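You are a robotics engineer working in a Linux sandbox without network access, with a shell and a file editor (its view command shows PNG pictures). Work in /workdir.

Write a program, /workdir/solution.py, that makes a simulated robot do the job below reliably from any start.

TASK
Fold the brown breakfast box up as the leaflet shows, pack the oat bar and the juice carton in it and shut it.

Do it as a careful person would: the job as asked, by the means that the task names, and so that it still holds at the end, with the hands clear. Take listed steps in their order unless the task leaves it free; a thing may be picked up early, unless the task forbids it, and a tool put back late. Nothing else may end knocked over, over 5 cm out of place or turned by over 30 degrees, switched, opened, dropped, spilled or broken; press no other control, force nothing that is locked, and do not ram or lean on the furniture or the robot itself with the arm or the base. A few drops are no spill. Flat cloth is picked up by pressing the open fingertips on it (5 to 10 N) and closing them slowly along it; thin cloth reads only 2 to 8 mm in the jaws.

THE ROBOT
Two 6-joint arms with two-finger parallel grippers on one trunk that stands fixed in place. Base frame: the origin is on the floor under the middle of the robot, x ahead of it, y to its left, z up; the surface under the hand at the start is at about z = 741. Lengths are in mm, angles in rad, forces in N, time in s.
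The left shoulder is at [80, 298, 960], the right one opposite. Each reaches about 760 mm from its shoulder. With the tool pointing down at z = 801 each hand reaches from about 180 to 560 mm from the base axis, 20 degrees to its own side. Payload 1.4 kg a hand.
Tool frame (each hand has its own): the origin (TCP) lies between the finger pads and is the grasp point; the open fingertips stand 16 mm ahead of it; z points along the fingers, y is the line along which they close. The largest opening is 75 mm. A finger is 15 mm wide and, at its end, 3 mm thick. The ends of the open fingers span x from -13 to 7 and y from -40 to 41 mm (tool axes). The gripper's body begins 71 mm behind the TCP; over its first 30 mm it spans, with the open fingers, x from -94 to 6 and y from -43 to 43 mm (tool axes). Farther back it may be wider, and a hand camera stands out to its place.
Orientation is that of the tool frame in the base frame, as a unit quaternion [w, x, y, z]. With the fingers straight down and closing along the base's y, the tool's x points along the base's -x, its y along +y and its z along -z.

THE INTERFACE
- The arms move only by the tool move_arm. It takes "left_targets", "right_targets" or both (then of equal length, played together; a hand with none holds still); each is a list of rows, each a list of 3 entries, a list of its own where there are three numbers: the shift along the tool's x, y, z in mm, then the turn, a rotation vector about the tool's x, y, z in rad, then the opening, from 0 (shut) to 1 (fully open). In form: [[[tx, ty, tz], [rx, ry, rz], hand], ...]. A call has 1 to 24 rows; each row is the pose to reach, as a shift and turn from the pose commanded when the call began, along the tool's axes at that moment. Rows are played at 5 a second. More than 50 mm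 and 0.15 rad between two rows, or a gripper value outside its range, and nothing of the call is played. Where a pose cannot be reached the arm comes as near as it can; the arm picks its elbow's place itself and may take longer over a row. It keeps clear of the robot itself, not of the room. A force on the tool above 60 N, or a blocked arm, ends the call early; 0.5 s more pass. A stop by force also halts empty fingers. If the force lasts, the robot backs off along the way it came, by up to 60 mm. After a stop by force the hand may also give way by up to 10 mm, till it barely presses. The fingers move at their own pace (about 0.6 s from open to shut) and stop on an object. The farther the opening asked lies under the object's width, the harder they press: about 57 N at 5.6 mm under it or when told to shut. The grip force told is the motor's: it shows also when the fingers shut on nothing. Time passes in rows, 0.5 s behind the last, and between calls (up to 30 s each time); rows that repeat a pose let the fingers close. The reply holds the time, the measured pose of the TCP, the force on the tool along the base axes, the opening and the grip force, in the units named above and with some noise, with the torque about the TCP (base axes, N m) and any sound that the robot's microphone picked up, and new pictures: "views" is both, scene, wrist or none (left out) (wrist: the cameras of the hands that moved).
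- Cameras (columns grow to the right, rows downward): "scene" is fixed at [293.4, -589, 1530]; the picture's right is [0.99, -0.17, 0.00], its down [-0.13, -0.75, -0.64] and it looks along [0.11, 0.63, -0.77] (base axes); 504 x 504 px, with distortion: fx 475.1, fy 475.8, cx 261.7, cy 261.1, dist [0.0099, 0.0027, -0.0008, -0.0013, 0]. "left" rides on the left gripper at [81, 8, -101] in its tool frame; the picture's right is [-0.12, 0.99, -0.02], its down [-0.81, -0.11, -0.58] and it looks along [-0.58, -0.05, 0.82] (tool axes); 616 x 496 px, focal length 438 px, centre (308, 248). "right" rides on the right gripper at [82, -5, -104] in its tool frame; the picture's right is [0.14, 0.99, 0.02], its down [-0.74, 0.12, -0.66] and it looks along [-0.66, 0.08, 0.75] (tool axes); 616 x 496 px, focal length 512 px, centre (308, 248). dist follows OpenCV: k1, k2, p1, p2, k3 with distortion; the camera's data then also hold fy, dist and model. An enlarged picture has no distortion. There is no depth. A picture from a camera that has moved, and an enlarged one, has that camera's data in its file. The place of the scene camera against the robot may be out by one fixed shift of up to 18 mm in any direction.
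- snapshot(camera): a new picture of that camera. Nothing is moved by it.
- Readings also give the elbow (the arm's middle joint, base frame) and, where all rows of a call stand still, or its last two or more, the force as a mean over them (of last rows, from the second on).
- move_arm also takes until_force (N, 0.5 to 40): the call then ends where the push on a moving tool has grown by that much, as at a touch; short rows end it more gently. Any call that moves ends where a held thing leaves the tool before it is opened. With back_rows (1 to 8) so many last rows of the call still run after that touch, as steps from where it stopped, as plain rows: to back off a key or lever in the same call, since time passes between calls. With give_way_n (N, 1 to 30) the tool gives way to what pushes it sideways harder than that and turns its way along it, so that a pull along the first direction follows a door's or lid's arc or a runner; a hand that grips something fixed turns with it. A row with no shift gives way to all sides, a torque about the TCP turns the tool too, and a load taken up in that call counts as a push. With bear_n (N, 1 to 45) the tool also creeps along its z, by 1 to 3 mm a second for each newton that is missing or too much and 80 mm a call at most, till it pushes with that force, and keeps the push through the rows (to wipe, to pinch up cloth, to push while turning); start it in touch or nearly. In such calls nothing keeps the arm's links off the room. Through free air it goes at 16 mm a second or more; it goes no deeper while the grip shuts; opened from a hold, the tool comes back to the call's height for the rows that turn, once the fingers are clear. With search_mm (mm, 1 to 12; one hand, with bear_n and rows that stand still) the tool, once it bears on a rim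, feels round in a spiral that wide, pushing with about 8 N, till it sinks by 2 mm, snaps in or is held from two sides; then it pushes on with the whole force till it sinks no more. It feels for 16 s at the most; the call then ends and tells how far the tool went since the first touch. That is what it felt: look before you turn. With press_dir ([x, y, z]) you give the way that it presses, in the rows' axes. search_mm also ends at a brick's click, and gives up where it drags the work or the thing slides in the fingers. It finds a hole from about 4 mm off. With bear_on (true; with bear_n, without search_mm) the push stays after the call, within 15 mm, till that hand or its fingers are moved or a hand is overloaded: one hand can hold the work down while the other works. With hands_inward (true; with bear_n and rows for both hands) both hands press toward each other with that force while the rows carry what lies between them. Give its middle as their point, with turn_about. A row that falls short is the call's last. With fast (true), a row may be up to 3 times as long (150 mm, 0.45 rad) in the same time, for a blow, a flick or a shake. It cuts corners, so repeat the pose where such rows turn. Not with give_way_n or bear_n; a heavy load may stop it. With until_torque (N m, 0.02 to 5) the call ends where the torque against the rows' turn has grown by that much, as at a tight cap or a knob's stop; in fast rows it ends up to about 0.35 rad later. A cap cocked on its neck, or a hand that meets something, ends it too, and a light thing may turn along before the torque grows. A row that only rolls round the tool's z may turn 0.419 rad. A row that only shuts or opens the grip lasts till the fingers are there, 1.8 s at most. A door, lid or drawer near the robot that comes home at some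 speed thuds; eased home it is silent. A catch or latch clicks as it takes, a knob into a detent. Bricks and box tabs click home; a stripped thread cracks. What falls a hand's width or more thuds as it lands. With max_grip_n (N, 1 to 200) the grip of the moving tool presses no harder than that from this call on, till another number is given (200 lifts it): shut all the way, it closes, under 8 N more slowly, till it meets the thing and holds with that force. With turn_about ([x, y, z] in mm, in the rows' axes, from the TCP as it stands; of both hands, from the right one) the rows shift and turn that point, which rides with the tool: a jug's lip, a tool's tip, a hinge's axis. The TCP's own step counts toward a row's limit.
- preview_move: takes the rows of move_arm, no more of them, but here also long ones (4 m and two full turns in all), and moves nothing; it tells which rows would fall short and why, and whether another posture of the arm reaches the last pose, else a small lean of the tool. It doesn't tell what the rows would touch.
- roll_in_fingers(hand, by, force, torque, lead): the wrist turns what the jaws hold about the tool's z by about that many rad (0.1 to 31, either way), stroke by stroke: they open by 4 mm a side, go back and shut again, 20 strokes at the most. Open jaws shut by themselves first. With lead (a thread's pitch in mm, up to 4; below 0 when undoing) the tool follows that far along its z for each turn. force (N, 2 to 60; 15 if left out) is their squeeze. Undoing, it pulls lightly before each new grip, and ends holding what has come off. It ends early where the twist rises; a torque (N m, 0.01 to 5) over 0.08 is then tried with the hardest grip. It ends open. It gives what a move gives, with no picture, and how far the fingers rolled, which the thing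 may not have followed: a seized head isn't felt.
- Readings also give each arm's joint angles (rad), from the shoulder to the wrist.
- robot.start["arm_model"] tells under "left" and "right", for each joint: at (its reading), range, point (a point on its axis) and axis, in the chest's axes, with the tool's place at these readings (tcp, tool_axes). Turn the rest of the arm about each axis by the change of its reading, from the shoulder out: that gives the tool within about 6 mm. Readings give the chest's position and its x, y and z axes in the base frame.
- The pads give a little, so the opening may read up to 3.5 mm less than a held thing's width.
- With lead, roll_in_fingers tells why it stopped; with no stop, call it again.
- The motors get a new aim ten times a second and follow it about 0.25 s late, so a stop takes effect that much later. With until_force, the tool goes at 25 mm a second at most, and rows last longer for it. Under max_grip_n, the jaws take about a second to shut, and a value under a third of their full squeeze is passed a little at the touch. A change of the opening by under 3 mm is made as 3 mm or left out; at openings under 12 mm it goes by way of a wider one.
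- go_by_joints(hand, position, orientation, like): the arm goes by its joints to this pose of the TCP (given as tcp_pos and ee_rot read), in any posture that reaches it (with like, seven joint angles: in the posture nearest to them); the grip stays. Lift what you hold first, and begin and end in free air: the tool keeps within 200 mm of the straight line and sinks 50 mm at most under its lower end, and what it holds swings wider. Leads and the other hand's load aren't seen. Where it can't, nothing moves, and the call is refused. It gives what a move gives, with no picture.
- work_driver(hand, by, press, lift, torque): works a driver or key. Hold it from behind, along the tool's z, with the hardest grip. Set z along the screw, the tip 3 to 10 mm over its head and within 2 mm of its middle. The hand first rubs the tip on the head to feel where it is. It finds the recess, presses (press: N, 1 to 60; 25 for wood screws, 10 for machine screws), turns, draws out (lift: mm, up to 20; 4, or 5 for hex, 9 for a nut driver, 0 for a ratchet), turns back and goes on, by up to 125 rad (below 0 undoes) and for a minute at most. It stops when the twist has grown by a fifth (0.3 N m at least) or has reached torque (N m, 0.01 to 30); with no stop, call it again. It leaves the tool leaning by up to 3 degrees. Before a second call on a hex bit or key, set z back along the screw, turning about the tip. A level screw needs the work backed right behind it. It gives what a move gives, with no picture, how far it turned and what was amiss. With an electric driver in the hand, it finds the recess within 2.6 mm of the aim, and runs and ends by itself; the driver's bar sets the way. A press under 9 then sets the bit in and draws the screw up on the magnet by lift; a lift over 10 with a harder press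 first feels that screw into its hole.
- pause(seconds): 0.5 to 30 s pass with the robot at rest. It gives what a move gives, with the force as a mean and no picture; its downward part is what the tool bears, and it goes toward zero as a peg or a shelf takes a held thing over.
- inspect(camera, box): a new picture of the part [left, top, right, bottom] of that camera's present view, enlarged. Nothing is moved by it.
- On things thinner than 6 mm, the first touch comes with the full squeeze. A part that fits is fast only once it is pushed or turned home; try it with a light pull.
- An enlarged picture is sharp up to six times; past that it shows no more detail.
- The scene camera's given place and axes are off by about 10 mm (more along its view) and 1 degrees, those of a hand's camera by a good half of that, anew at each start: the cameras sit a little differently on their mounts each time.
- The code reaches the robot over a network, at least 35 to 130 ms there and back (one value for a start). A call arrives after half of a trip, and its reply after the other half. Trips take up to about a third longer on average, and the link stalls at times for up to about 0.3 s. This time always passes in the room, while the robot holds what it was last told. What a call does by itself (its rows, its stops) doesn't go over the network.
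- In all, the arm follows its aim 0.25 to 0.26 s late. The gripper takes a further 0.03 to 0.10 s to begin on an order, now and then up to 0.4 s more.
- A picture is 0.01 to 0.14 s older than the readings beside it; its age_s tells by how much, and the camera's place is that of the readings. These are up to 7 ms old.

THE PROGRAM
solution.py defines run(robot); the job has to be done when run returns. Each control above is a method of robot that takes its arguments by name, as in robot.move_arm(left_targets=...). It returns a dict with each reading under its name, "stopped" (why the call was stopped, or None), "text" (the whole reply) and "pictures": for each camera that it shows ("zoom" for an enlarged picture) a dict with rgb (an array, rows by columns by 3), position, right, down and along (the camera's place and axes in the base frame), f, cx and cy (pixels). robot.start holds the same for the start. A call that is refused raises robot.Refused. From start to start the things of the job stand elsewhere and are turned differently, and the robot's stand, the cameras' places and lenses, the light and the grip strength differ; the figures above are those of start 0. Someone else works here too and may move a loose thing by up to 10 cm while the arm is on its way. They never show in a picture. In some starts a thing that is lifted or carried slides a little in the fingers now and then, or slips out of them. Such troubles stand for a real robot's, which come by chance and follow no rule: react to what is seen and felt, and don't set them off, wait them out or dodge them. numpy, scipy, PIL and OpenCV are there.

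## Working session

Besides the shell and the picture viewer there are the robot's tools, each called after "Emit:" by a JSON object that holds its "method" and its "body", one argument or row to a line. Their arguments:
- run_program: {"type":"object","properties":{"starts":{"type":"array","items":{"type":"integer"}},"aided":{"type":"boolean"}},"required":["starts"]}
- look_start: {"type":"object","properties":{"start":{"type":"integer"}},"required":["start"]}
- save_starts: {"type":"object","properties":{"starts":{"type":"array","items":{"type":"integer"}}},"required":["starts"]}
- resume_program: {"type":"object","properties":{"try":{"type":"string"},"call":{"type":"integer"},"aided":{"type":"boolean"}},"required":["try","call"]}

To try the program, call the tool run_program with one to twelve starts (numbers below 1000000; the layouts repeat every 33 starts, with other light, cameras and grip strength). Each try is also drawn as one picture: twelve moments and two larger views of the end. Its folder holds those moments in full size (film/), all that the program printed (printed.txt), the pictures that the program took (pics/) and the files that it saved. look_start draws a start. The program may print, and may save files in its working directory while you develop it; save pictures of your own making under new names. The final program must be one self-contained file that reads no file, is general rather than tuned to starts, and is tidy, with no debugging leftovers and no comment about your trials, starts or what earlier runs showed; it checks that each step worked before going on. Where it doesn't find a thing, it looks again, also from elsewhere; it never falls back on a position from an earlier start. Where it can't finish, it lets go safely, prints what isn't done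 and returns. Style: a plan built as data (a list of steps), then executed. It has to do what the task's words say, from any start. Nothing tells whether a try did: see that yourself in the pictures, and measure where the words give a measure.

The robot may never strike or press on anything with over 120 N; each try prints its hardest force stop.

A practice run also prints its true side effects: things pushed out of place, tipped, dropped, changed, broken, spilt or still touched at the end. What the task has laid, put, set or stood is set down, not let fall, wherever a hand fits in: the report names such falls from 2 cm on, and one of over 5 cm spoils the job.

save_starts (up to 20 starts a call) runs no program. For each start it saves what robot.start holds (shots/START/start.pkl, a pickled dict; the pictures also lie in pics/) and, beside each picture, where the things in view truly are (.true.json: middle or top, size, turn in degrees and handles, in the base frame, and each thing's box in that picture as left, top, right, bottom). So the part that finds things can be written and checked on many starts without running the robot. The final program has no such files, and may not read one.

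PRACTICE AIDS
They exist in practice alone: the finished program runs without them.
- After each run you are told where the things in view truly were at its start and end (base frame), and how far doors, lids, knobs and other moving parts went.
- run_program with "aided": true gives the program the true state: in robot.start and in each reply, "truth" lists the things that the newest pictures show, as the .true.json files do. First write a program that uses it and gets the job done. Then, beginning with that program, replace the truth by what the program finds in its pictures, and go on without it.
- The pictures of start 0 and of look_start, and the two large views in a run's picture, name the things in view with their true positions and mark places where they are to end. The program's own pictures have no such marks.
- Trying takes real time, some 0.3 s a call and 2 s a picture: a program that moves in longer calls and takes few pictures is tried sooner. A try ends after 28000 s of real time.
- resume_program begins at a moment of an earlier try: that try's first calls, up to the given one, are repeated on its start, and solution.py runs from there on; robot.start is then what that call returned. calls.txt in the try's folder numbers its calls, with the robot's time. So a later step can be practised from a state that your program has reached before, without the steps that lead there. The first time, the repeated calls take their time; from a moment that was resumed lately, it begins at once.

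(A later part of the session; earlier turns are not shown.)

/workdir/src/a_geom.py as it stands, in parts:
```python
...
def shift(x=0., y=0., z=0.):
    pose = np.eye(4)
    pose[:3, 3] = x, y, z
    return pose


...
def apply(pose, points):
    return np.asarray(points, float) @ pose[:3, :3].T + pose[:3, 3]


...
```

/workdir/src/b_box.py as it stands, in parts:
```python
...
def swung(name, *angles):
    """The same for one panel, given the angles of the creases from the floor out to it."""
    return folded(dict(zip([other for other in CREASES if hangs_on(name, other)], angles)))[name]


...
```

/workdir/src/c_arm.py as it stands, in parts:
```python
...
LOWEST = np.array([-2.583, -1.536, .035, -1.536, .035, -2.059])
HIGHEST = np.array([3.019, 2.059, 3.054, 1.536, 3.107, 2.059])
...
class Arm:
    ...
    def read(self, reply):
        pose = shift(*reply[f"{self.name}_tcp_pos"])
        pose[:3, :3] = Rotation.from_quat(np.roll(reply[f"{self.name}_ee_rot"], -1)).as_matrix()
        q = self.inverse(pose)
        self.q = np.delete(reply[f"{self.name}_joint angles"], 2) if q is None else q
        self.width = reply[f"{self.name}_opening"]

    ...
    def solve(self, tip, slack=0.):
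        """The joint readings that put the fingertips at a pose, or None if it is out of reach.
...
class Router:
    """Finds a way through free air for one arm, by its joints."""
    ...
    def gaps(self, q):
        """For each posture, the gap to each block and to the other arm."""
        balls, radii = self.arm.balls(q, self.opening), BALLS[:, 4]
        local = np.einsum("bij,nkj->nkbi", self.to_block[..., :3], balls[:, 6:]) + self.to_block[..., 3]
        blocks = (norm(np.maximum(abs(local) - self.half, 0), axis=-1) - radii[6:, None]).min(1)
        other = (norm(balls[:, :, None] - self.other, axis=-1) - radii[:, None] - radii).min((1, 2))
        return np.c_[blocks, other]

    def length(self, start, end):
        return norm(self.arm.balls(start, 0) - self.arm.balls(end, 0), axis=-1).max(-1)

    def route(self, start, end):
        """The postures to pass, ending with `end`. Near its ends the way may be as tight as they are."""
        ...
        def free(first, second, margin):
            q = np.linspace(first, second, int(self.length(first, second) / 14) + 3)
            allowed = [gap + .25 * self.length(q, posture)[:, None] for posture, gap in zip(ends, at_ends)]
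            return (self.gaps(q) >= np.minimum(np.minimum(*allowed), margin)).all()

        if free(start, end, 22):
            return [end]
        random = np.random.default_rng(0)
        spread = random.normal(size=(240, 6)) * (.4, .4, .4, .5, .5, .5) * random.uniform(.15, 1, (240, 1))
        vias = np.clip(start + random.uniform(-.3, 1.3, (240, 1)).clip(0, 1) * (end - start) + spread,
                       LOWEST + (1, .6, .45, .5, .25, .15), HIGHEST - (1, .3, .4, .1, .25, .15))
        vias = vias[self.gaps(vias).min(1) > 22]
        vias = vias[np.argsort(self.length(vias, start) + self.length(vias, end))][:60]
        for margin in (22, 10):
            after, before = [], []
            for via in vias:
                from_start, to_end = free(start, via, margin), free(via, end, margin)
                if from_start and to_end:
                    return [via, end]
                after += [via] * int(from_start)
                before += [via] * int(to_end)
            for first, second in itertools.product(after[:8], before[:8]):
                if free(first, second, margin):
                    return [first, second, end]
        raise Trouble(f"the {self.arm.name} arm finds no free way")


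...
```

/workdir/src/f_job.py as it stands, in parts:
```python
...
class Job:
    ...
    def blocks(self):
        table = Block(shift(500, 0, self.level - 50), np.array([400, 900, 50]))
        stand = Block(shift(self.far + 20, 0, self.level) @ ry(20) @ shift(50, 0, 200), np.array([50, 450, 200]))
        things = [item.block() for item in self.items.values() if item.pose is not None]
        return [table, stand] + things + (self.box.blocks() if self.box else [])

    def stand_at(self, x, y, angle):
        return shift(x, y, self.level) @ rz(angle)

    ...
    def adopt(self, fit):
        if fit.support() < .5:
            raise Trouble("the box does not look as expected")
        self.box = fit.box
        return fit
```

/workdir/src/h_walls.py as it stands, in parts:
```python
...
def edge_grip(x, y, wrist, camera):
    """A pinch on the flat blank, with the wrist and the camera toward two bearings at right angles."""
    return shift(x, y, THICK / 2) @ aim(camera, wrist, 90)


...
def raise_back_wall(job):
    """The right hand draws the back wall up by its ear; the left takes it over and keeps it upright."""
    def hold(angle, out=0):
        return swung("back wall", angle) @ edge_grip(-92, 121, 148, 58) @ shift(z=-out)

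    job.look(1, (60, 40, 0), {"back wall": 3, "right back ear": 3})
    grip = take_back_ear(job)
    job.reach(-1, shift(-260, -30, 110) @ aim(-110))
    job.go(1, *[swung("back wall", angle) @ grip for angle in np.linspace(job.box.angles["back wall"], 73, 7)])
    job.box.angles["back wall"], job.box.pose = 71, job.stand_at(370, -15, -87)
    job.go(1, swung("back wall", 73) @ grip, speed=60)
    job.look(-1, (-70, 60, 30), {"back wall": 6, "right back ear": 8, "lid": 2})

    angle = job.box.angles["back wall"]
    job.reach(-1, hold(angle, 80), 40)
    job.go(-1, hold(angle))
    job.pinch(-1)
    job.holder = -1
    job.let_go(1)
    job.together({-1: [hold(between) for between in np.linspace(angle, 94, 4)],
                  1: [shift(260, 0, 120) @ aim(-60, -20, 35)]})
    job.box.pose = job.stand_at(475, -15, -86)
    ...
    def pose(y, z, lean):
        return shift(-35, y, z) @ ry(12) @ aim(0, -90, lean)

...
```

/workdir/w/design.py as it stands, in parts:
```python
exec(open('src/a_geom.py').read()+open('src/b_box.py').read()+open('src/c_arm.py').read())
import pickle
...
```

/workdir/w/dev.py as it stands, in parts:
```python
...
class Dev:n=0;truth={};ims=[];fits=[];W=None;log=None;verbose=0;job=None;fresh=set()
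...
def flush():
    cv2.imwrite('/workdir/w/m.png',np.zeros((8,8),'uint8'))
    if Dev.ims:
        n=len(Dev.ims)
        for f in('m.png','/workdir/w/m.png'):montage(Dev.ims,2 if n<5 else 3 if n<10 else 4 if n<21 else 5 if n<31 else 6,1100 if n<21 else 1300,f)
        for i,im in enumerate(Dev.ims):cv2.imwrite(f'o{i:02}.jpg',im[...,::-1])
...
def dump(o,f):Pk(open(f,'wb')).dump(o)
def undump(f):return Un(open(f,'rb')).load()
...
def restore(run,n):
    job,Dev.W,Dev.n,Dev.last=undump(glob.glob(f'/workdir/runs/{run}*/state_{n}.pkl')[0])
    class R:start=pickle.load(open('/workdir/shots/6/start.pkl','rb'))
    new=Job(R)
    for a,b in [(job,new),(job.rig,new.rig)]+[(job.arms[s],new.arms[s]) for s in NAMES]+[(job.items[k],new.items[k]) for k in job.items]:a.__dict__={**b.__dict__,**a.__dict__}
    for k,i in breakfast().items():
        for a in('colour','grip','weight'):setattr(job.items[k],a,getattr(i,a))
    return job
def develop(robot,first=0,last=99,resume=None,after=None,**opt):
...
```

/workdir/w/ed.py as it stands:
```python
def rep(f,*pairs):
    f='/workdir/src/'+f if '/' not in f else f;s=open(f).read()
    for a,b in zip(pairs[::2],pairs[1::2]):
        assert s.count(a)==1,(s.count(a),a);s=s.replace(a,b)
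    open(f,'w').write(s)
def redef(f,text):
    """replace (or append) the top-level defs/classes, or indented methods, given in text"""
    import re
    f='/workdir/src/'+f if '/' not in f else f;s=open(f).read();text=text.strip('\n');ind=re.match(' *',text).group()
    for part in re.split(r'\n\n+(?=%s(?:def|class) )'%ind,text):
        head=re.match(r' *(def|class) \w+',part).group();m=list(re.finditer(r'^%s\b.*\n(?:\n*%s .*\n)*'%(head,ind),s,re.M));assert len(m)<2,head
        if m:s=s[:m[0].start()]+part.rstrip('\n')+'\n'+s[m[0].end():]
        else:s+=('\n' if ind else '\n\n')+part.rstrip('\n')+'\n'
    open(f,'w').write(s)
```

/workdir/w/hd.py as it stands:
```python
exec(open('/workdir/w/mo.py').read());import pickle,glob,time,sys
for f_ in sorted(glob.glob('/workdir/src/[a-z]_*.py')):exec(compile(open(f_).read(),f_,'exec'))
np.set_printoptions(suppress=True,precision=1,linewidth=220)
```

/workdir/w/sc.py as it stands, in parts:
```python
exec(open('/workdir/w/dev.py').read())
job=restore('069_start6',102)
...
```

Emit:
{"method": "resume_program", "body": {
  "try": "071_start6",
  "call": 134,
  "aided": true
}}

```text
start 6: the program ran to its end; ended at 428 s after 48 calls; force stops 0; side effects: togo right back ear is still touched; picture: runs/072_start6/film.png
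truly, at the start (base frame, mm): brown breakfast box middle [405.0, 51.0, 734.0], turned -86.0 degrees; oat bar middle [398.0, 422.0, 742.0], turned -111.0 degrees; brown breakfast box inside top [409.0, 51.0, 735.0], turned -86.0 degrees; juice carton middle [639.0, -189.0, 748.0], turned -176.0 degrees; brown breakfast box left front ear middle [297.0, 179.0, 734.0], turned to -0.0 degrees (shut 90.0, open 0.0); brown breakfast box left outer wall middle [396.0, 194.0, 734.0], turned to 0.0 degrees (shut 90.0, open 0.0); brown breakfast box left wall top middle [393.0, 231.0, 734.0], turned to 0.0 degrees (shut 90.0, open 0.0); brown breakfast box left inner wall middle [391.0, 269.0, 734.0], turned to 0.0 degrees (shut 90.0, open 0.0); brown breakfast box front wall middle [304.0, 45.0, 734.0], turned to 0.0 degrees (shut 90.0, open 0.0); brown breakfast box left back ear middle [496.0, 192.0, 734.0], turned to 0.0 degrees (shut 90.0, open 0.0); brown breakfast box back wall middle [506.0, 57.0, 734.0], turned to -0.0 degrees (shut 90.0, open 0.0); brown breakfast box right inner wall middle [418.0, -167.0, 734.0], turned to 0.0 degrees (shut 90.0, open 0.0); brown breakfast box right front ear middle [314.0, -90.0, 734.0], turned to -0.0 degrees (shut 90.0, open 0.0); brown breakfast box right outer wall middle [414.0, -92.0, 734.0], turned to 0.0 degrees (shut 90.0, open 0.0); brown breakfast box right wall top middle [416.0, -130.0, 734.0], turned to 0.0 degrees (shut 90.0, open 0.0); brown breakfast box left lid wing middle [598.0, 186.0, 734.0], turned to 0.0 degrees (shut 90.0, open 0.0)
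truly, at the end (base frame, mm): brown breakfast box middle [392.0, -4.0, 736.0], turned -93.0 degrees; oat bar middle [594.0, 334.0, 742.0], turned -176.0 degrees; brown breakfast box inside top [396.0, -4.0, 738.0], turned -93.0 degrees; juice carton middle [591.0, -341.0, 748.0], turned -94.0 degrees; brown breakfast box right back ear middle [444.0, -135.0, 776.0], turned to 39.2 degrees (shut 90.0, open 0.0); brown breakfast box right outer wall middle [385.0, -147.0, 736.0], turned to 0.0 degrees (shut 90.0, open 0.0); brown breakfast box right wall top middle [383.0, -185.0, 737.0], turned to -0.0 degrees (shut 90.0, open 0.0); brown breakfast box right lid wing middle [494.0, -132.0, 867.0], turned to 0.0 degrees (shut 90.0, open 0.0); brown breakfast box right inner wall middle [381.0, -222.0, 737.0], turned to 0.0 degrees (shut 90.0, open 0.0); brown breakfast box back wall middle [469.0, -8.0, 772.0], turned to 70.1 degrees (shut 90.0, open 0.0); brown breakfast box left lid wing middle [507.0, 113.0, 867.0], turned to 0.0 degrees (shut 90.0, open 0.0); brown breakfast box right front ear middle [285.0, -134.0, 734.0], turned to 0.1 degrees (shut 90.0, open 0.0); brown breakfast box lid middle [500.0, -10.0, 866.0], turned to -0.1 degrees (shut 90.0, open 0.0); brown breakfast box left back ear middle [476.0, 127.0, 770.0], turned to 0.0 degrees (shut 90.0, open 0.0); brown breakfast box left outer wall middle [399.0, 139.0, 736.0], turned to 0.1 degrees (shut 90.0, open 0.0); brown breakfast box tuck flap middle [530.0, -11.0, 957.0], turned to -0.0 degrees (shut 90.0, open 0.0)
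truly, parts that move: brown breakfast box left front ear turns from 90 (shut) to 0 (open) degrees: -0 at the start, -0 to -0 on the way, 0 at the end; brown breakfast box left outer wall turns from 90 (shut) to 0 (open) degrees: 0 at the start, 0 to 0.1 on the way, 0.1 at the end; brown breakfast box left wall top turns from 90 (shut) to 0 (open) degrees: 0 at the start, 0 to 0 on the way, 0 at the end; brown breakfast box left inner wall turns from 90 (shut) to 0 (open) degrees: 0 at the start, 0 to 0 on the way, 0 at the end; brown breakfast box front wall turns from 90 (shut) to 0 (open) degrees: 0 at the start, 0 to 0 on the way, 0 at the end; brown breakfast box left back ear turns from 90 (shut) to 0 (open) degrees: 0 at the start, 0 to 0 on the way, 0 at the end; brown breakfast box back wall turns from 90 (shut) to 0 (open) degrees: -0 at the start, -0 to 70.1 on the way, 70.1 at the end; brown breakfast box right inner wall turns from 90 (shut) to 0 (open) degrees: 0 at the start, 0 to 0 on the way, 0 at the end
TROUBLE 182 the left arm finds no free way ['raise_back_wall:81', 'reach:40', 'fly:36']
```

```bash
cd /workdir; w/lg ': 3 sq'
```

```text
072_start6
== 134: 3 square the blank
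 # 138 1.00/433 moved [-0.1 -0.7 0. ] 0.0 ERR [-0.1 -0.7 0. ] 0.0
142 r [268 -160 769] e[4. 0.8 1.4] f[0.1 0.2 -2.5] w0.0 | l [296 194 769] e[-0.2 -2.5 -0.3] f[-0.2 0.5 0.8] w0.0
 # 146 0.97/446 moved [7.7 8.8 0. ] 4.7 ERR [-0.1 -0.3 0. ] -0.0
149 r [304 -198 769] e[1.6 2.6 0.4] f[-0. -0.6 -1.1] w0.0 | l [336 230 769] e[2.8 -0.3 -0.2] f[-0.4 -0. 0.3] w0.0
 # 153 0.99/441 moved [-0.7 0.1 0. ] 0.2 ERR [-0.1 -0.2 0. ] -0.1
== 153: 4 lay the oat bar ready
 i 157 oat bar 0.7 [580.9 337.1] -176 [111.3 38.1 18.1] ERR [2.1 -0.8 -0.4] -0 true size [113.0, 39.0, 18.0]
== 158: 5 lay the juice carton ready
 i 162 juice carton 0.7 [581.7 -336.7] -3 [85.5 49.7 31.6] ERR [-0.2 0.4 0.3] 1 true size [52.0, 88.0, 30.0]
== 163: 6 raise the back wall
 # 165 0.99/274 moved [0.2 -0.6 -0.4] 0.1 ERR [0.2 -0.7 -0.4] -0.1
167 l [-40 15 3] e[-0.7 -3. 2.6] f[0.6 0.7 -5.2] w74.5
168 l [-40 15 3] e[0.9 -3.8 1.2] f[-1.4 -0.4 -17.6] w74.2
170 r [142 96 4] e[-1. -2.2 2.3] f[-5.6 0.3 0.5] w50.5
171 r [152 96 74] e[0.1 0.9 0.4] f[0.2 -0.2 1.2] w50.0
 # 173 0.96/216 moved [-0.5 -0.1 -0.1] -0.1 ERR [-0.2 -0.9 -0.5] -0.1 rbe=18(18)
176 r [116 103 13] e[2.1 -1.2 2.9] f[-0.8 0.3 -0.3] w2.2
177 l [-40 15 43] e[6. 6.3 6. ] f[-0. -0.1 -1.9] w74.5
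179 r [116 66 40] e[-4.2 -12.9 -4.6] f[-0.8 3.4 -1.8] w2.2
180 r [116 66 40] e[-3. -3.6 0.1] f[0.3 0.9 -0.7] w2.2
 # 182 0.93/150 moved [-13. 10.2 0.6] -5.5 ERR [-0.3 -0.2 -1.4] 0.0 t2 bw=71(70) rbe=18(39)
TROUBLE 182 the left arm finds no free way ['raise_back_wall:81', 'reach:40', 'fly:36']
```

View /workdir/w/m.png

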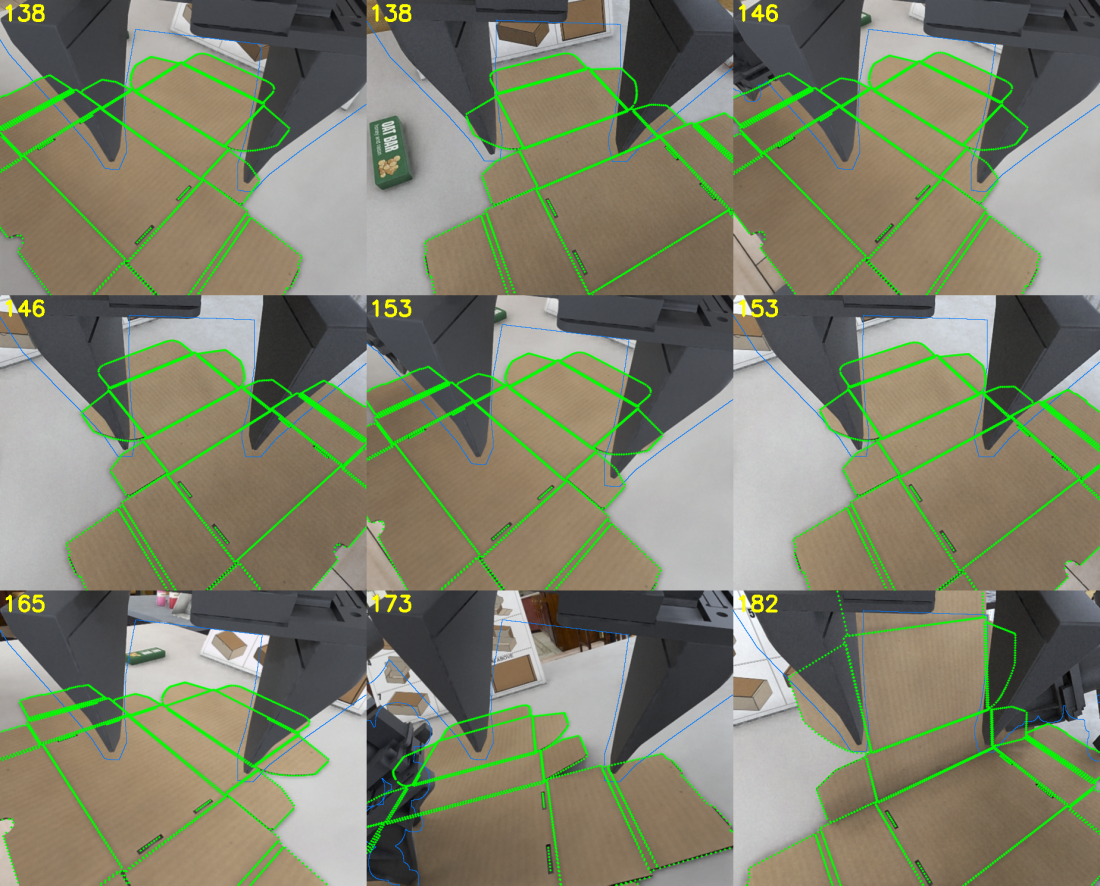

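```bash
cd /workdir && cat > /tmp/e.py <<'E'
exec(open('/workdir/w/ed.py').read())
rep('f_job.py','        self.box = fit.box\n','        self.box.pose = fit.box.pose\n        self.box.angles.update(fit.box.angles)\n')
rep('/workdir/w/dev.py',"    flush()\n","    dump((job,Dev.W,Dev.n,Dev.last),'state_last.pkl');flush()\n")
E
python /tmp/e.py; cat > /tmp/a.py <<'E'
exec(open('/workdir/w/dev.py').read())
job=restore('072',163);n,V,was,box,T,W=undump(glob.glob('/workdir/runs/072*/fit182.pkl')[0]);job.box=box
a=job.arms[-1];a.q=a.wanted=V[0].q
o=aim(-90, 0, 45) @ ry(16);grip = shift(*apply(swung('right back ear', 0, 45), (121, 103, THICK / 2))) @ o
job.arms[1].q=job.arms[1].solve(job.stand_at(370,-15,-87)@swung('back wall',73)@grip);job.arms[1].opening=0
e=a.solve(box.pose@swung("back wall", 71) @ edge_grip(-92, 121, 148, 58) @ shift(z=-80),SLACK)
R=Router(a,job.arms[1],job.blocks(),75);N=['trunk','table','stand','bar','jui']+list(PANELS)+['arm']
np.set_printoptions(precision=2);print(a.q,e)
for q in np.linspace(a.q,e,11):g=R.gaps(q[None])[0];print([(N[i],round(g[i])) for i in np.argsort(g)[:3]])
E
python /tmp/a.py
```

```text
[ 0.57  0.27  1.73  0.81  1.53 -0.01] [-0.07  1.15  1.14  1.27  0.57  1.38]
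[('flap', 92), ('lid', 107), ('left wing', 109)]
[('flap', 82), ('left wing', 82), ('lid', 87)]
[('left wing', 60), ('flap', 73), ('lid', 79)]
[('flap', 48), ('left wing', 49), ('lid', 53)]
[('lid', 24), ('flap', 24), ('left wing', 25)]
[('left wing', -2), ('lid', 23), ('flap', 29)]
[('left wing', -1), ('lid', 28), ('flap', 42)]
[('left wing', -10), ('lid', 24), ('flap', 40)]
[('left wing', -12), ('lid', 15), ('back wall', 48)]
[('left wing', 8), ('lid', 38), ('left back ear', 45)]
[('left wing', 32), ('table', 48), ('left back ear', 49)]
```

```bash
cd /workdir && cat >> /tmp/a.py <<'E'
for k in range(1):
    try:print(R.route(a.q,e))
    except Trouble as t:print(t)
for d in(.2,.4):
  v=(a.q+e*3)/4-[d,0,0,0,0,0];print([R.gaps(np.linspace(p,v,11)).min(1).round() for p in(a.q,e)])
E
python /tmp/a.py | tail -4
```

```text
[('left wing', 32), ('table', 48), ('left back ear', 49)]
the left arm finds no free way
[array([92., 84., 67., 56., 39., 23.,  8., 15., 18., 11., 30.]), array([32., 29., 27., 25., 24., 23., 23., 24., 26., 28., 30.])]
[array([92., 85., 66., 52., 39., 31., 39., 37., 53., 84., 98.]), array([32., 35., 41., 48., 55., 61., 68., 74., 81., 89., 98.])]
```

```bash
cd /workdir && cat > /tmp/e.py <<'E'
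exec(open('/workdir/w/ed.py').read())
rep('c_arm.py','''        spread = random.normal(size=(240, 6)) * (.4, .4, .4, .5, .5, .5) * random.uniform(.15, 1, (240, 1))
        vias = np.clip(start + random.uniform(-.3, 1.3, (240, 1)).clip(0, 1) * (end - start) + spread,
                       LOWEST + (1, .6, .45, .5, .25, .15), HIGHEST - (1, .3, .4, .1, .25, .15))
''','''        detours = [(out, -up, fold * up, 0, 0, 0) for out in (.25, 0, -.25, -.5) for up in (.05, .3, .6) for fold in (0, 1)]
        detours += list(random.normal(size=(30, 6)) * random.uniform(.1, .45, (30, 1)))
        vias = (np.linspace(start, end, 5)[:, None] + detours).reshape(-1, 6)
        vias = vias.clip(LOWEST + (1, .9, .45, .5, .25, .15), HIGHEST - (1, .3, .4, .1, .25, .15))
''','self.length(vias, end))][:60]','self.length(vias, end))]','itertools.product(after[:8], before[:8])','itertools.product(after[:45:3], before[:45:3])')
rep('h_walls.py','job.stand_at(370, -15, -87)','job.stand_at(360, -25, -81)','''"right back ear": 8, "lid": 2})

''','''"lid": 2}, loose=(12, 12, 2, 2, 1, 4))

''')
E
python /tmp/e.py; python /tmp/a.py | tail -3 | head -1;  cat > solution.py <<'E'
exec(open('/workdir/w/dev.py').read())
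def run(robot):develop(robot,first=6,resume=('072',163),keep=1,items=0)
E
```

```text
[array([-0.12,  0.78,  1.34,  1.06,  1.04,  0.72]), array([-0.07,  1.15,  1.14,  1.27,  0.57,  1.38])]
```

Emit:
{"method": "resume_program", "body": {
  "try": "072_start6",
  "call": 163,
  "aided": true
}}

```text
start 6: the program ran to its end; ended at 516 s after 48 calls; force stops 0; side effects: togo back is still touched; togo left back ear is still touched; picture: runs/073_start6/film.png
truly, at the start (base frame, mm): brown breakfast box middle [405.0, 51.0, 734.0], turned -86.0 degrees; oat bar middle [398.0, 422.0, 742.0], turned -111.0 degrees; brown breakfast box inside top [409.0, 51.0, 735.0], turned -86.0 degrees; juice carton middle [639.0, -189.0, 748.0], turned -176.0 degrees; brown breakfast box left front ear middle [297.0, 179.0, 734.0], turned to -0.0 degrees (shut 90.0, open 0.0); brown breakfast box left outer wall middle [396.0, 194.0, 734.0], turned to 0.0 degrees (shut 90.0, open 0.0); brown breakfast box left wall top middle [393.0, 231.0, 734.0], turned to 0.0 degrees (shut 90.0, open 0.0); brown breakfast box left inner wall middle [391.0, 269.0, 734.0], turned to 0.0 degrees (shut 90.0, open 0.0); brown breakfast box front wall middle [304.0, 45.0, 734.0], turned to 0.0 degrees (shut 90.0, open 0.0); brown breakfast box left back ear middle [496.0, 192.0, 734.0], turned to 0.0 degrees (shut 90.0, open 0.0); brown breakfast box back wall middle [506.0, 57.0, 734.0], turned to -0.0 degrees (shut 90.0, open 0.0); brown breakfast box right inner wall middle [418.0, -167.0, 734.0], turned to 0.0 degrees (shut 90.0, open 0.0); brown breakfast box right front ear middle [314.0, -90.0, 734.0], turned to -0.0 degrees (shut 90.0, open 0.0); brown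 breakfast box right outer wall middle [414.0, -92.0, 734.0], turned to 0.0 degrees (shut 90.0, open 0.0); brown breakfast box right wall top middle [416.0, -130.0, 734.0], turned to 0.0 degrees (shut 90.0, open 0.0); brown breakfast box left lid wing middle [598.0, 186.0, 734.0], turned to 0.0 degrees (shut 90.0, open 0.0)
truly, at the end (base frame, mm): brown breakfast box middle [487.0, -20.0, 734.0], turned -86.0 degrees; oat bar middle [594.0, 334.0, 742.0], turned -176.0 degrees; brown breakfast box inside top [491.0, -19.0, 736.0], turned -86.0 degrees; juice carton middle [591.0, -341.0, 748.0], turned -94.0 degrees; brown breakfast box left back ear middle [543.0, 119.0, 767.0], turned to -1.0 degrees (shut 90.0, open 0.0); brown breakfast box left lid wing middle [535.0, 107.0, 869.0], turned to 0.0 degrees (shut 90.0, open 0.0); brown breakfast box left outer wall middle [478.0, 123.0, 734.0], turned to 0.0 degrees (shut 90.0, open 0.0); brown breakfast box back wall middle [551.0, -16.0, 769.0], turned to 94.4 degrees (shut 90.0, open 0.0); brown breakfast box left wall top middle [475.0, 161.0, 734.0], turned to 0.6 degrees (shut 90.0, open 0.0); brown breakfast box lid middle [543.0, -16.0, 868.0], turned to -0.2 degrees (shut 90.0, open 0.0); brown breakfast box left inner wall middle [473.0, 198.0, 735.0], turned to 0.4 degrees (shut 90.0, open 0.0); brown breakfast box right front ear middle [412.0, -151.0, 769.0], turned to -43.1 degrees (shut 90.0, open 0.0); brown breakfast box left front ear middle [396.0, 102.0, 769.0], turned to -43.1 degrees (shut 90.0, open 0.0); brown breakfast box front wall middle [424.0, -24.0, 768.0], turned to 96.7 degrees (shut 90.0, open 0.0); brown breakfast box right lid wing middle [551.0, -139.0, 869.0], turned to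 0.0 degrees (shut 90.0, open 0.0); brown breakfast box tuck flap middle [536.0, -17.0, 963.0], turned to -0.0 degrees (shut 90.0, open 0.0)
truly, parts that move: brown breakfast box left front ear turns from 90 (shut) to 0 (open) degrees: -0 at the start, -76.1 to 1.3 on the way, -43.1 at the end; brown breakfast box left outer wall turns from 90 (shut) to 0 (open) degrees: 0 at the start, -0.4 to 1.7 on the way, 0 at the end; brown breakfast box left wall top turns from 90 (shut) to 0 (open) degrees: 0 at the start, 0 to 3.5 on the way, 0.6 at the end; brown breakfast box left inner wall turns from 90 (shut) to 0 (open) degrees: 0 at the start, 0 to 3.2 on the way, 0.4 at the end; brown breakfast box front wall turns from 90 (shut) to 0 (open) degrees: 0 at the start, -2.1 to 161.8 on the way, 96.7 at the end; brown breakfast box left back ear turns from 90 (shut) to 0 (open) degrees: 0 at the start, -1.1 to 0.6 on the way, -1 at the end; brown breakfast box back wall turns from 90 (shut) to 0 (open) degrees: -0 at the start, -0 to 94.9 on the way, 94.4 at the end; brown breakfast box right inner wall turns from 90 (shut) to 0 (open) degrees: 0 at the start, 0 to 0 on the way, 0 at the end
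done 250s
```

```bash
cd /workdir; w/lg '^180'
```

```text
073_start6
180 r [116 66 40] e[-2.7 -0.3 2.1] f[-0.2 1.3 -2. ] w2.2
 # 182 0.98/188 moved [-14.2 15.7 1.9] -7.4 ERR [-0.5 -0.4 -1.1] 0.0 t2 bw=70(70) rbe=45(38)
185 l [-92 85 53] e[-0.4 -8. -1.1] f[1.6 2.8 -1.1] w39.2
186 l [-92 85 53] e[0.9 -2.3 -2.3] f[-0.9 -0.6 0.1] w2.4
187 r [412 -183 811] e[3.3 -0.3 1.6] f[-0.7 -0.4 0.2] w25.1
188 l [-92 63 56] e[-0.3 -6.8 -1.3] f[1.3 2.1 0.1] w2.4 | r [260 0 120] e[0.7 -0.9 -0.7] f[-0.4 -0.1 -0.3] w25.1
189 l [-92 63 56] e[1.3 -2.9 0.1] f[-0.1 0.7 0.1] w2.4
190 l [-92 63 56] e[1. -2.7 -1.1] f[0.8 1.7 -1. ] w2.4
 # 192 1.00/148 moved [2.3 -7.6 0.2] 0.2 ERR [0.5 -1.4 -0.8] 0.0 t1 bw=91(90) rbe=23
== 192: 7 raise the front wall
194 l [-102 71 57] e[-0.1 -2.1 4. ] f[1.8 2.9 0.3] w2.4 | r [169 -102 41] e[-0.3 -6.7 -5.5] f[-0.2 0.8 0.6] w49.4
195 r [117 -102 47] e[-0.2 1.9 2.8] f[-0.9 0.9 -1.5] w2.2
196 l [-94 71 56] e[1.9 -3.3 0.7] f[0.2 0.8 -3. ] w2.4 | r [119 -102 19] e[-0.9 -2.5 -0.6] f[-0.5 1. -1.2] w2.2
198 r [127 -59 37] e[-1.4 0.8 1.8] f[0.1 -0.6 -2.7] w2.2
199 r [127 -83 34] e[-1.4 -2.3 3.3] f[0.1 1. -0.2] w2.2
200 r [379 -204 816] e[4.2 -1.4 1.5] f[-0.9 0.1 -0.1] w25.1
 # 202 0.99/219 moved [-0.4 -1.1 0.4] -1.3 ERR [0.8 -1. 0.5] -0.5 fw=51(51) rfe=9(8)
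== 202: 8 crease the front wall
204 r [-35 -130 25] e[6.1 -6. -3.7] f[-0.6 0.6 1.3] w0.0
205 r [-35 -27 41] e[-1.7 2.5 -0.7] f[0.1 3.6 -4.7] w0.0 | l [-95 70 55] e[1.7 1.5 0. ] f[-0.5 -1.2 -0.1] w2.4
206 r [-35 -15 23] e[-2.3 -2.3 8.7] f[-0.8 12.3 -21.7] w0.0 | l [-95 70 55] e[1.2 1.8 -1.4] f[-0.5 -2.1 0.3] w2.4
208 r [-35 -46 54] e[-1.2 17.5 1.4] f[0.1 1.5 -0.6] w0.0 | l [-95 70 55] e[1.4 1.9 -1.1] f[-0.3 -2.4 0.1] w2.4
209 r [-35 -110 120] e[-2.8 2.8 1.8] f[0.1 -0.1 -1.1] w0.0 | l [-95 70 55] e[1.1 1.2 -0.8] f[-0.1 0.9 0.3] w2.4
 # 211 0.98/275 moved [-0. 6.9 -0.1] 1.1 ERR [0.2 -1.7 0.5] -0.4 fw=98(97) rfe=-43(-43) lfe=-45(-43)
== 211: end
done 250s
```

View /workdir/w/m.png

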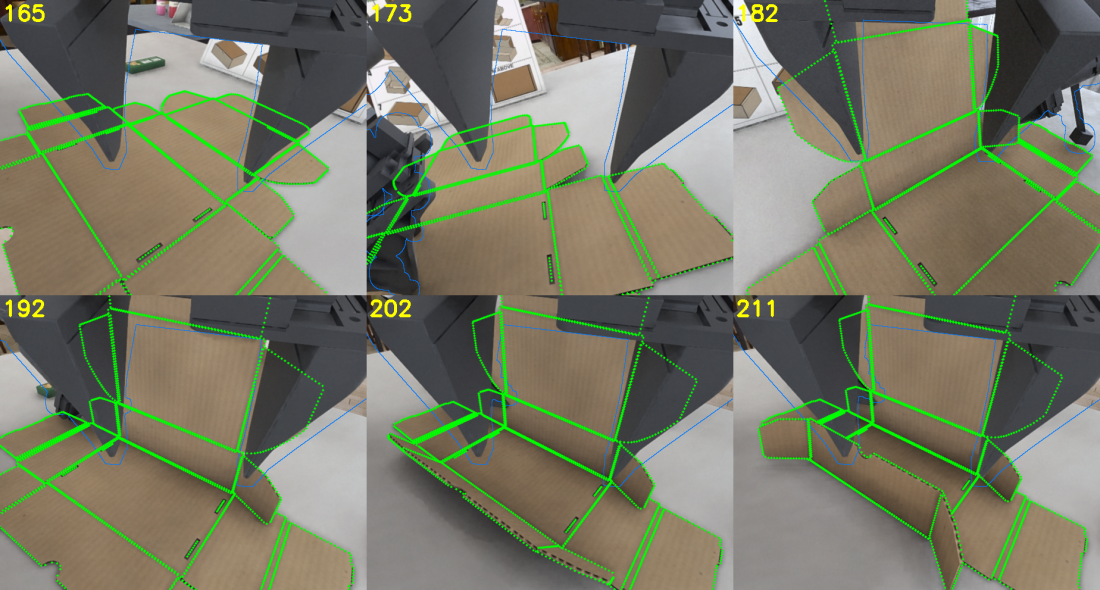

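```bash
cd /workdir && for f in $(grep -l "side_wall(" runs/*/solution.py | tail -2) $(grep -l "ear_sweep(b,1" runs/*/solution.py | tail -1); do echo $f; tail -n +3 $f | cut -c1-330; done; f=$(grep -l "side_wall(" runs/*/solution.py | tail -1); cut -c1-120 $(dirname $f)/printed.txt | sed 's/  */ /g' | head -50
```

```text
runs/054_start6/solution.py
    b=Lab(robot);P=b.P;b.expect(fw=88,bw=90,lfe=-42,rfe=90,rbe=90,row=90,rwt=90,riw=90)
    G=pose([105,0,35],Rx(30)@ori(-90))
    b.go(R=[(b.B@G@pose([0,0,-70],np.eye(3)),30),b.B@G]);b.go(R=(None,0),hold=3)
    b.B=pose([425,0,b.B[2,3]],Rz(-90));b.go(R=(b.B@G,0,[0,0,-4]),v=40,w=.2)
    b.go(L=P([-220,20,120],-65,190,40));b.look(cam='left',upd=1)
    ear_sweep(b,-1,1,90,0);b.expect(lbe=80)
    ear_sweep(b,-1,-1,88,-42);b.expect(lfe=80)
    side_wall(b,-1,G)
    b.go(R=[(None,0),(None,30),(None,30),b.B@G@pose([0,0,-70],np.eye(3))]);b.look(cam='right',upd=1)
runs/035_start6/solution.py
    b=Lab(robot);P=b.P;b.expect(fw=93,lfe=-42,rfe=-42,bw=72)
    ear_sweep(b,1,1,74,8);b.expect(rbe=80)
    ear_sweep(b,1,-1,92,-42);b.expect(rfe=80,fw=90)
    b.go(R=P([260,-10,110],-90,0,10),pr=0)
    up(b,'left',110);b.go(L=P([-60,-5,110],-95,255,22),pr=0);hold(b,'left',(-60,-5),(-95,255,22),op=24);chk(b,'left');b.look(cam='left',upd=1)
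    flick(b,'right',(250.3,-5),0,(184,-5),55,op=40,back=10)
    b.expect(riw=20);side_roll(b,1)
resumed (np.float64(2.3999999999997783), '/workdir/runs/053_start6/state.pkl')
1 r [105. -0. 35.] err [ 1.3 -5.8 -4. ] f [ 0.1 0.7 -0.1] op 30.5
2 r [105. -0. 35.] err [-0.6 -2.3 -2.6] f [ 0.4 -0.1 0.7] op 8.6
3 r [105. 0. 35.] err [ 2.3 0.2 -2.1] f [-0.4 -0.7 -2.5] op 8.6
4 l [-220. 20. 120.] err [ 1.7 -3.2 -1.8] f [-0.8 0.4 0.7] op 25.1
 # 5 box [3.4 6.6 0. ] -0.3 t0 bw=90 fw=88 rbe=90 rfe=90 riw=89 rlw=3 row=90 rwt=91
 # 8 box [ 0.2 -1.4 0. ] 0.2 t0 lbe=89 lfe=-42
9 l [-68.8 36.3 21.5] err [-1.1 -9.6 -7.9] f [ 1.9 2.9 -2.7] op 0.0
 # 10 box [ 0.4 -0.8 0. ] -0.2 t0 lbe=137
 # 13 box [ 0.4 -0.8 0. ] -0.2 t0 lbe=81
 # 16 box [0.4 0.6 0. ] -0.4 t0 lfe=86
17 l [-68.8 -37. 22.5] err [-3.8 2.5 -0.4] f [ 1.8 -0.3 -0.6] op 0.0
 # 18 box [0.6 0.6 0. ] -0.5 t0 lfe=143
 # 21 box [1. 0.6 0. ] -0.4 t0 lfe=85
22 l [-268. 0. 10.] err [ 3.8 -8.6 -4.4] f [-0.8 1.2 0.8] op 0.0
22 r [109.3 0. 35.1] err [ 1.2 -2.2 -1.5] f [-0.2 0.9 -1.1] op 8.6
 # 23 box [ 1.6 0.8 11. ] 0.9 t6
24 l [-232. 0. 10.] err [-1.4 -1.9 -2.1] f [ 1.1 1. -0.4] op 0.0
25 l [-225. -0. 30.] err [-4. -0.7 -2.9] f [1.8 1. 0. ] op 0.0
25 r [104.4 0. 34.9] err [ 0.9 -5.3 -3.6] f [ 0.4 -0.2 -4.3] op 8.6
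26 l [-102.7 15. 123.1] err [ 1.2 -3.3 -4. ] f [ 2.3 1.4 -1.2] op 0.0
 # 27 box [1.6 2.4 0. ] -0.3 t0 bw=88 lbe=90 lfe=90 liw=6 low=90 lwt=6
28 l [-95. 15. 26.] err [ 1.6 -0.8 -1.6] f [-0.9 -1.5 0.4] op 54.0
 {'liw': 71.9, 'low': 87.7, 'lwt': 75.5, 'bw': 88.1, 'fw': 88.3}
29 l [-103. 15. 28.] err [ 1.3 0.8 -1.4] f [-0.8 -1.8 2.2] op 15.4
30 l [-104. 15. 28.] err [-0.3 0.6 -1.2] f [-0.3 -0.8 0.6] op 8.4
 {'liw': 110.3, 'low': 90.0, 'lwt': 69.7, 'fw': 87.1, 'bw': 87.0}
31 l [-104. 15. 28.] err [ 1.5 0.4 -1.3] f [-0.8 -1.7 2.2] op 12.7
32 l [-104.5 24. 21. ] err [ 1.6 -10. -4.6] f [ -0.3 2.7 -16. ] op 12.7
 {'low': 89.9, 'liw': 106.1, 'lwt': 69.8, 'fw': 87.1, 'bw': 87.1}
33 l [-104.5 24. 21. ] err [ 0.1 -10.2 -4.6] f [ -0.2 2.4 -15.5] op 8.4
 !! 34 ['heard: click, click'] None
34 l [-104.5 24. 21. ] err [ 0.4 -10.3 -5.9] f [ -0.3 2.4 -15.6] op 9.2
35 l [-104.5 24. 21. ] err [ 2.1 -14.1 -9.4] f [ -0.9 2.7 -20.3] op 18.1
 {'liw': 94.8, 'low': 89.6, 'lwt': 84.6, 'fw': 88.1, 'bw': 88.0}
36 l [-105. 24. 110.] err [5.3 1.7 6.9] f [-0.1 2. -2.8] op 24.0
 # 37 box [2.7 4.2 0. ] -1.5 t0 liw=94 lwt=85
38 r [105. -35. 95.6] err [-1.1 4.2 1.4] f [ 0. -1. 0.9] op 29.7
 # 39 box [-0.2 0.2 0. ] 0.2 t0
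```

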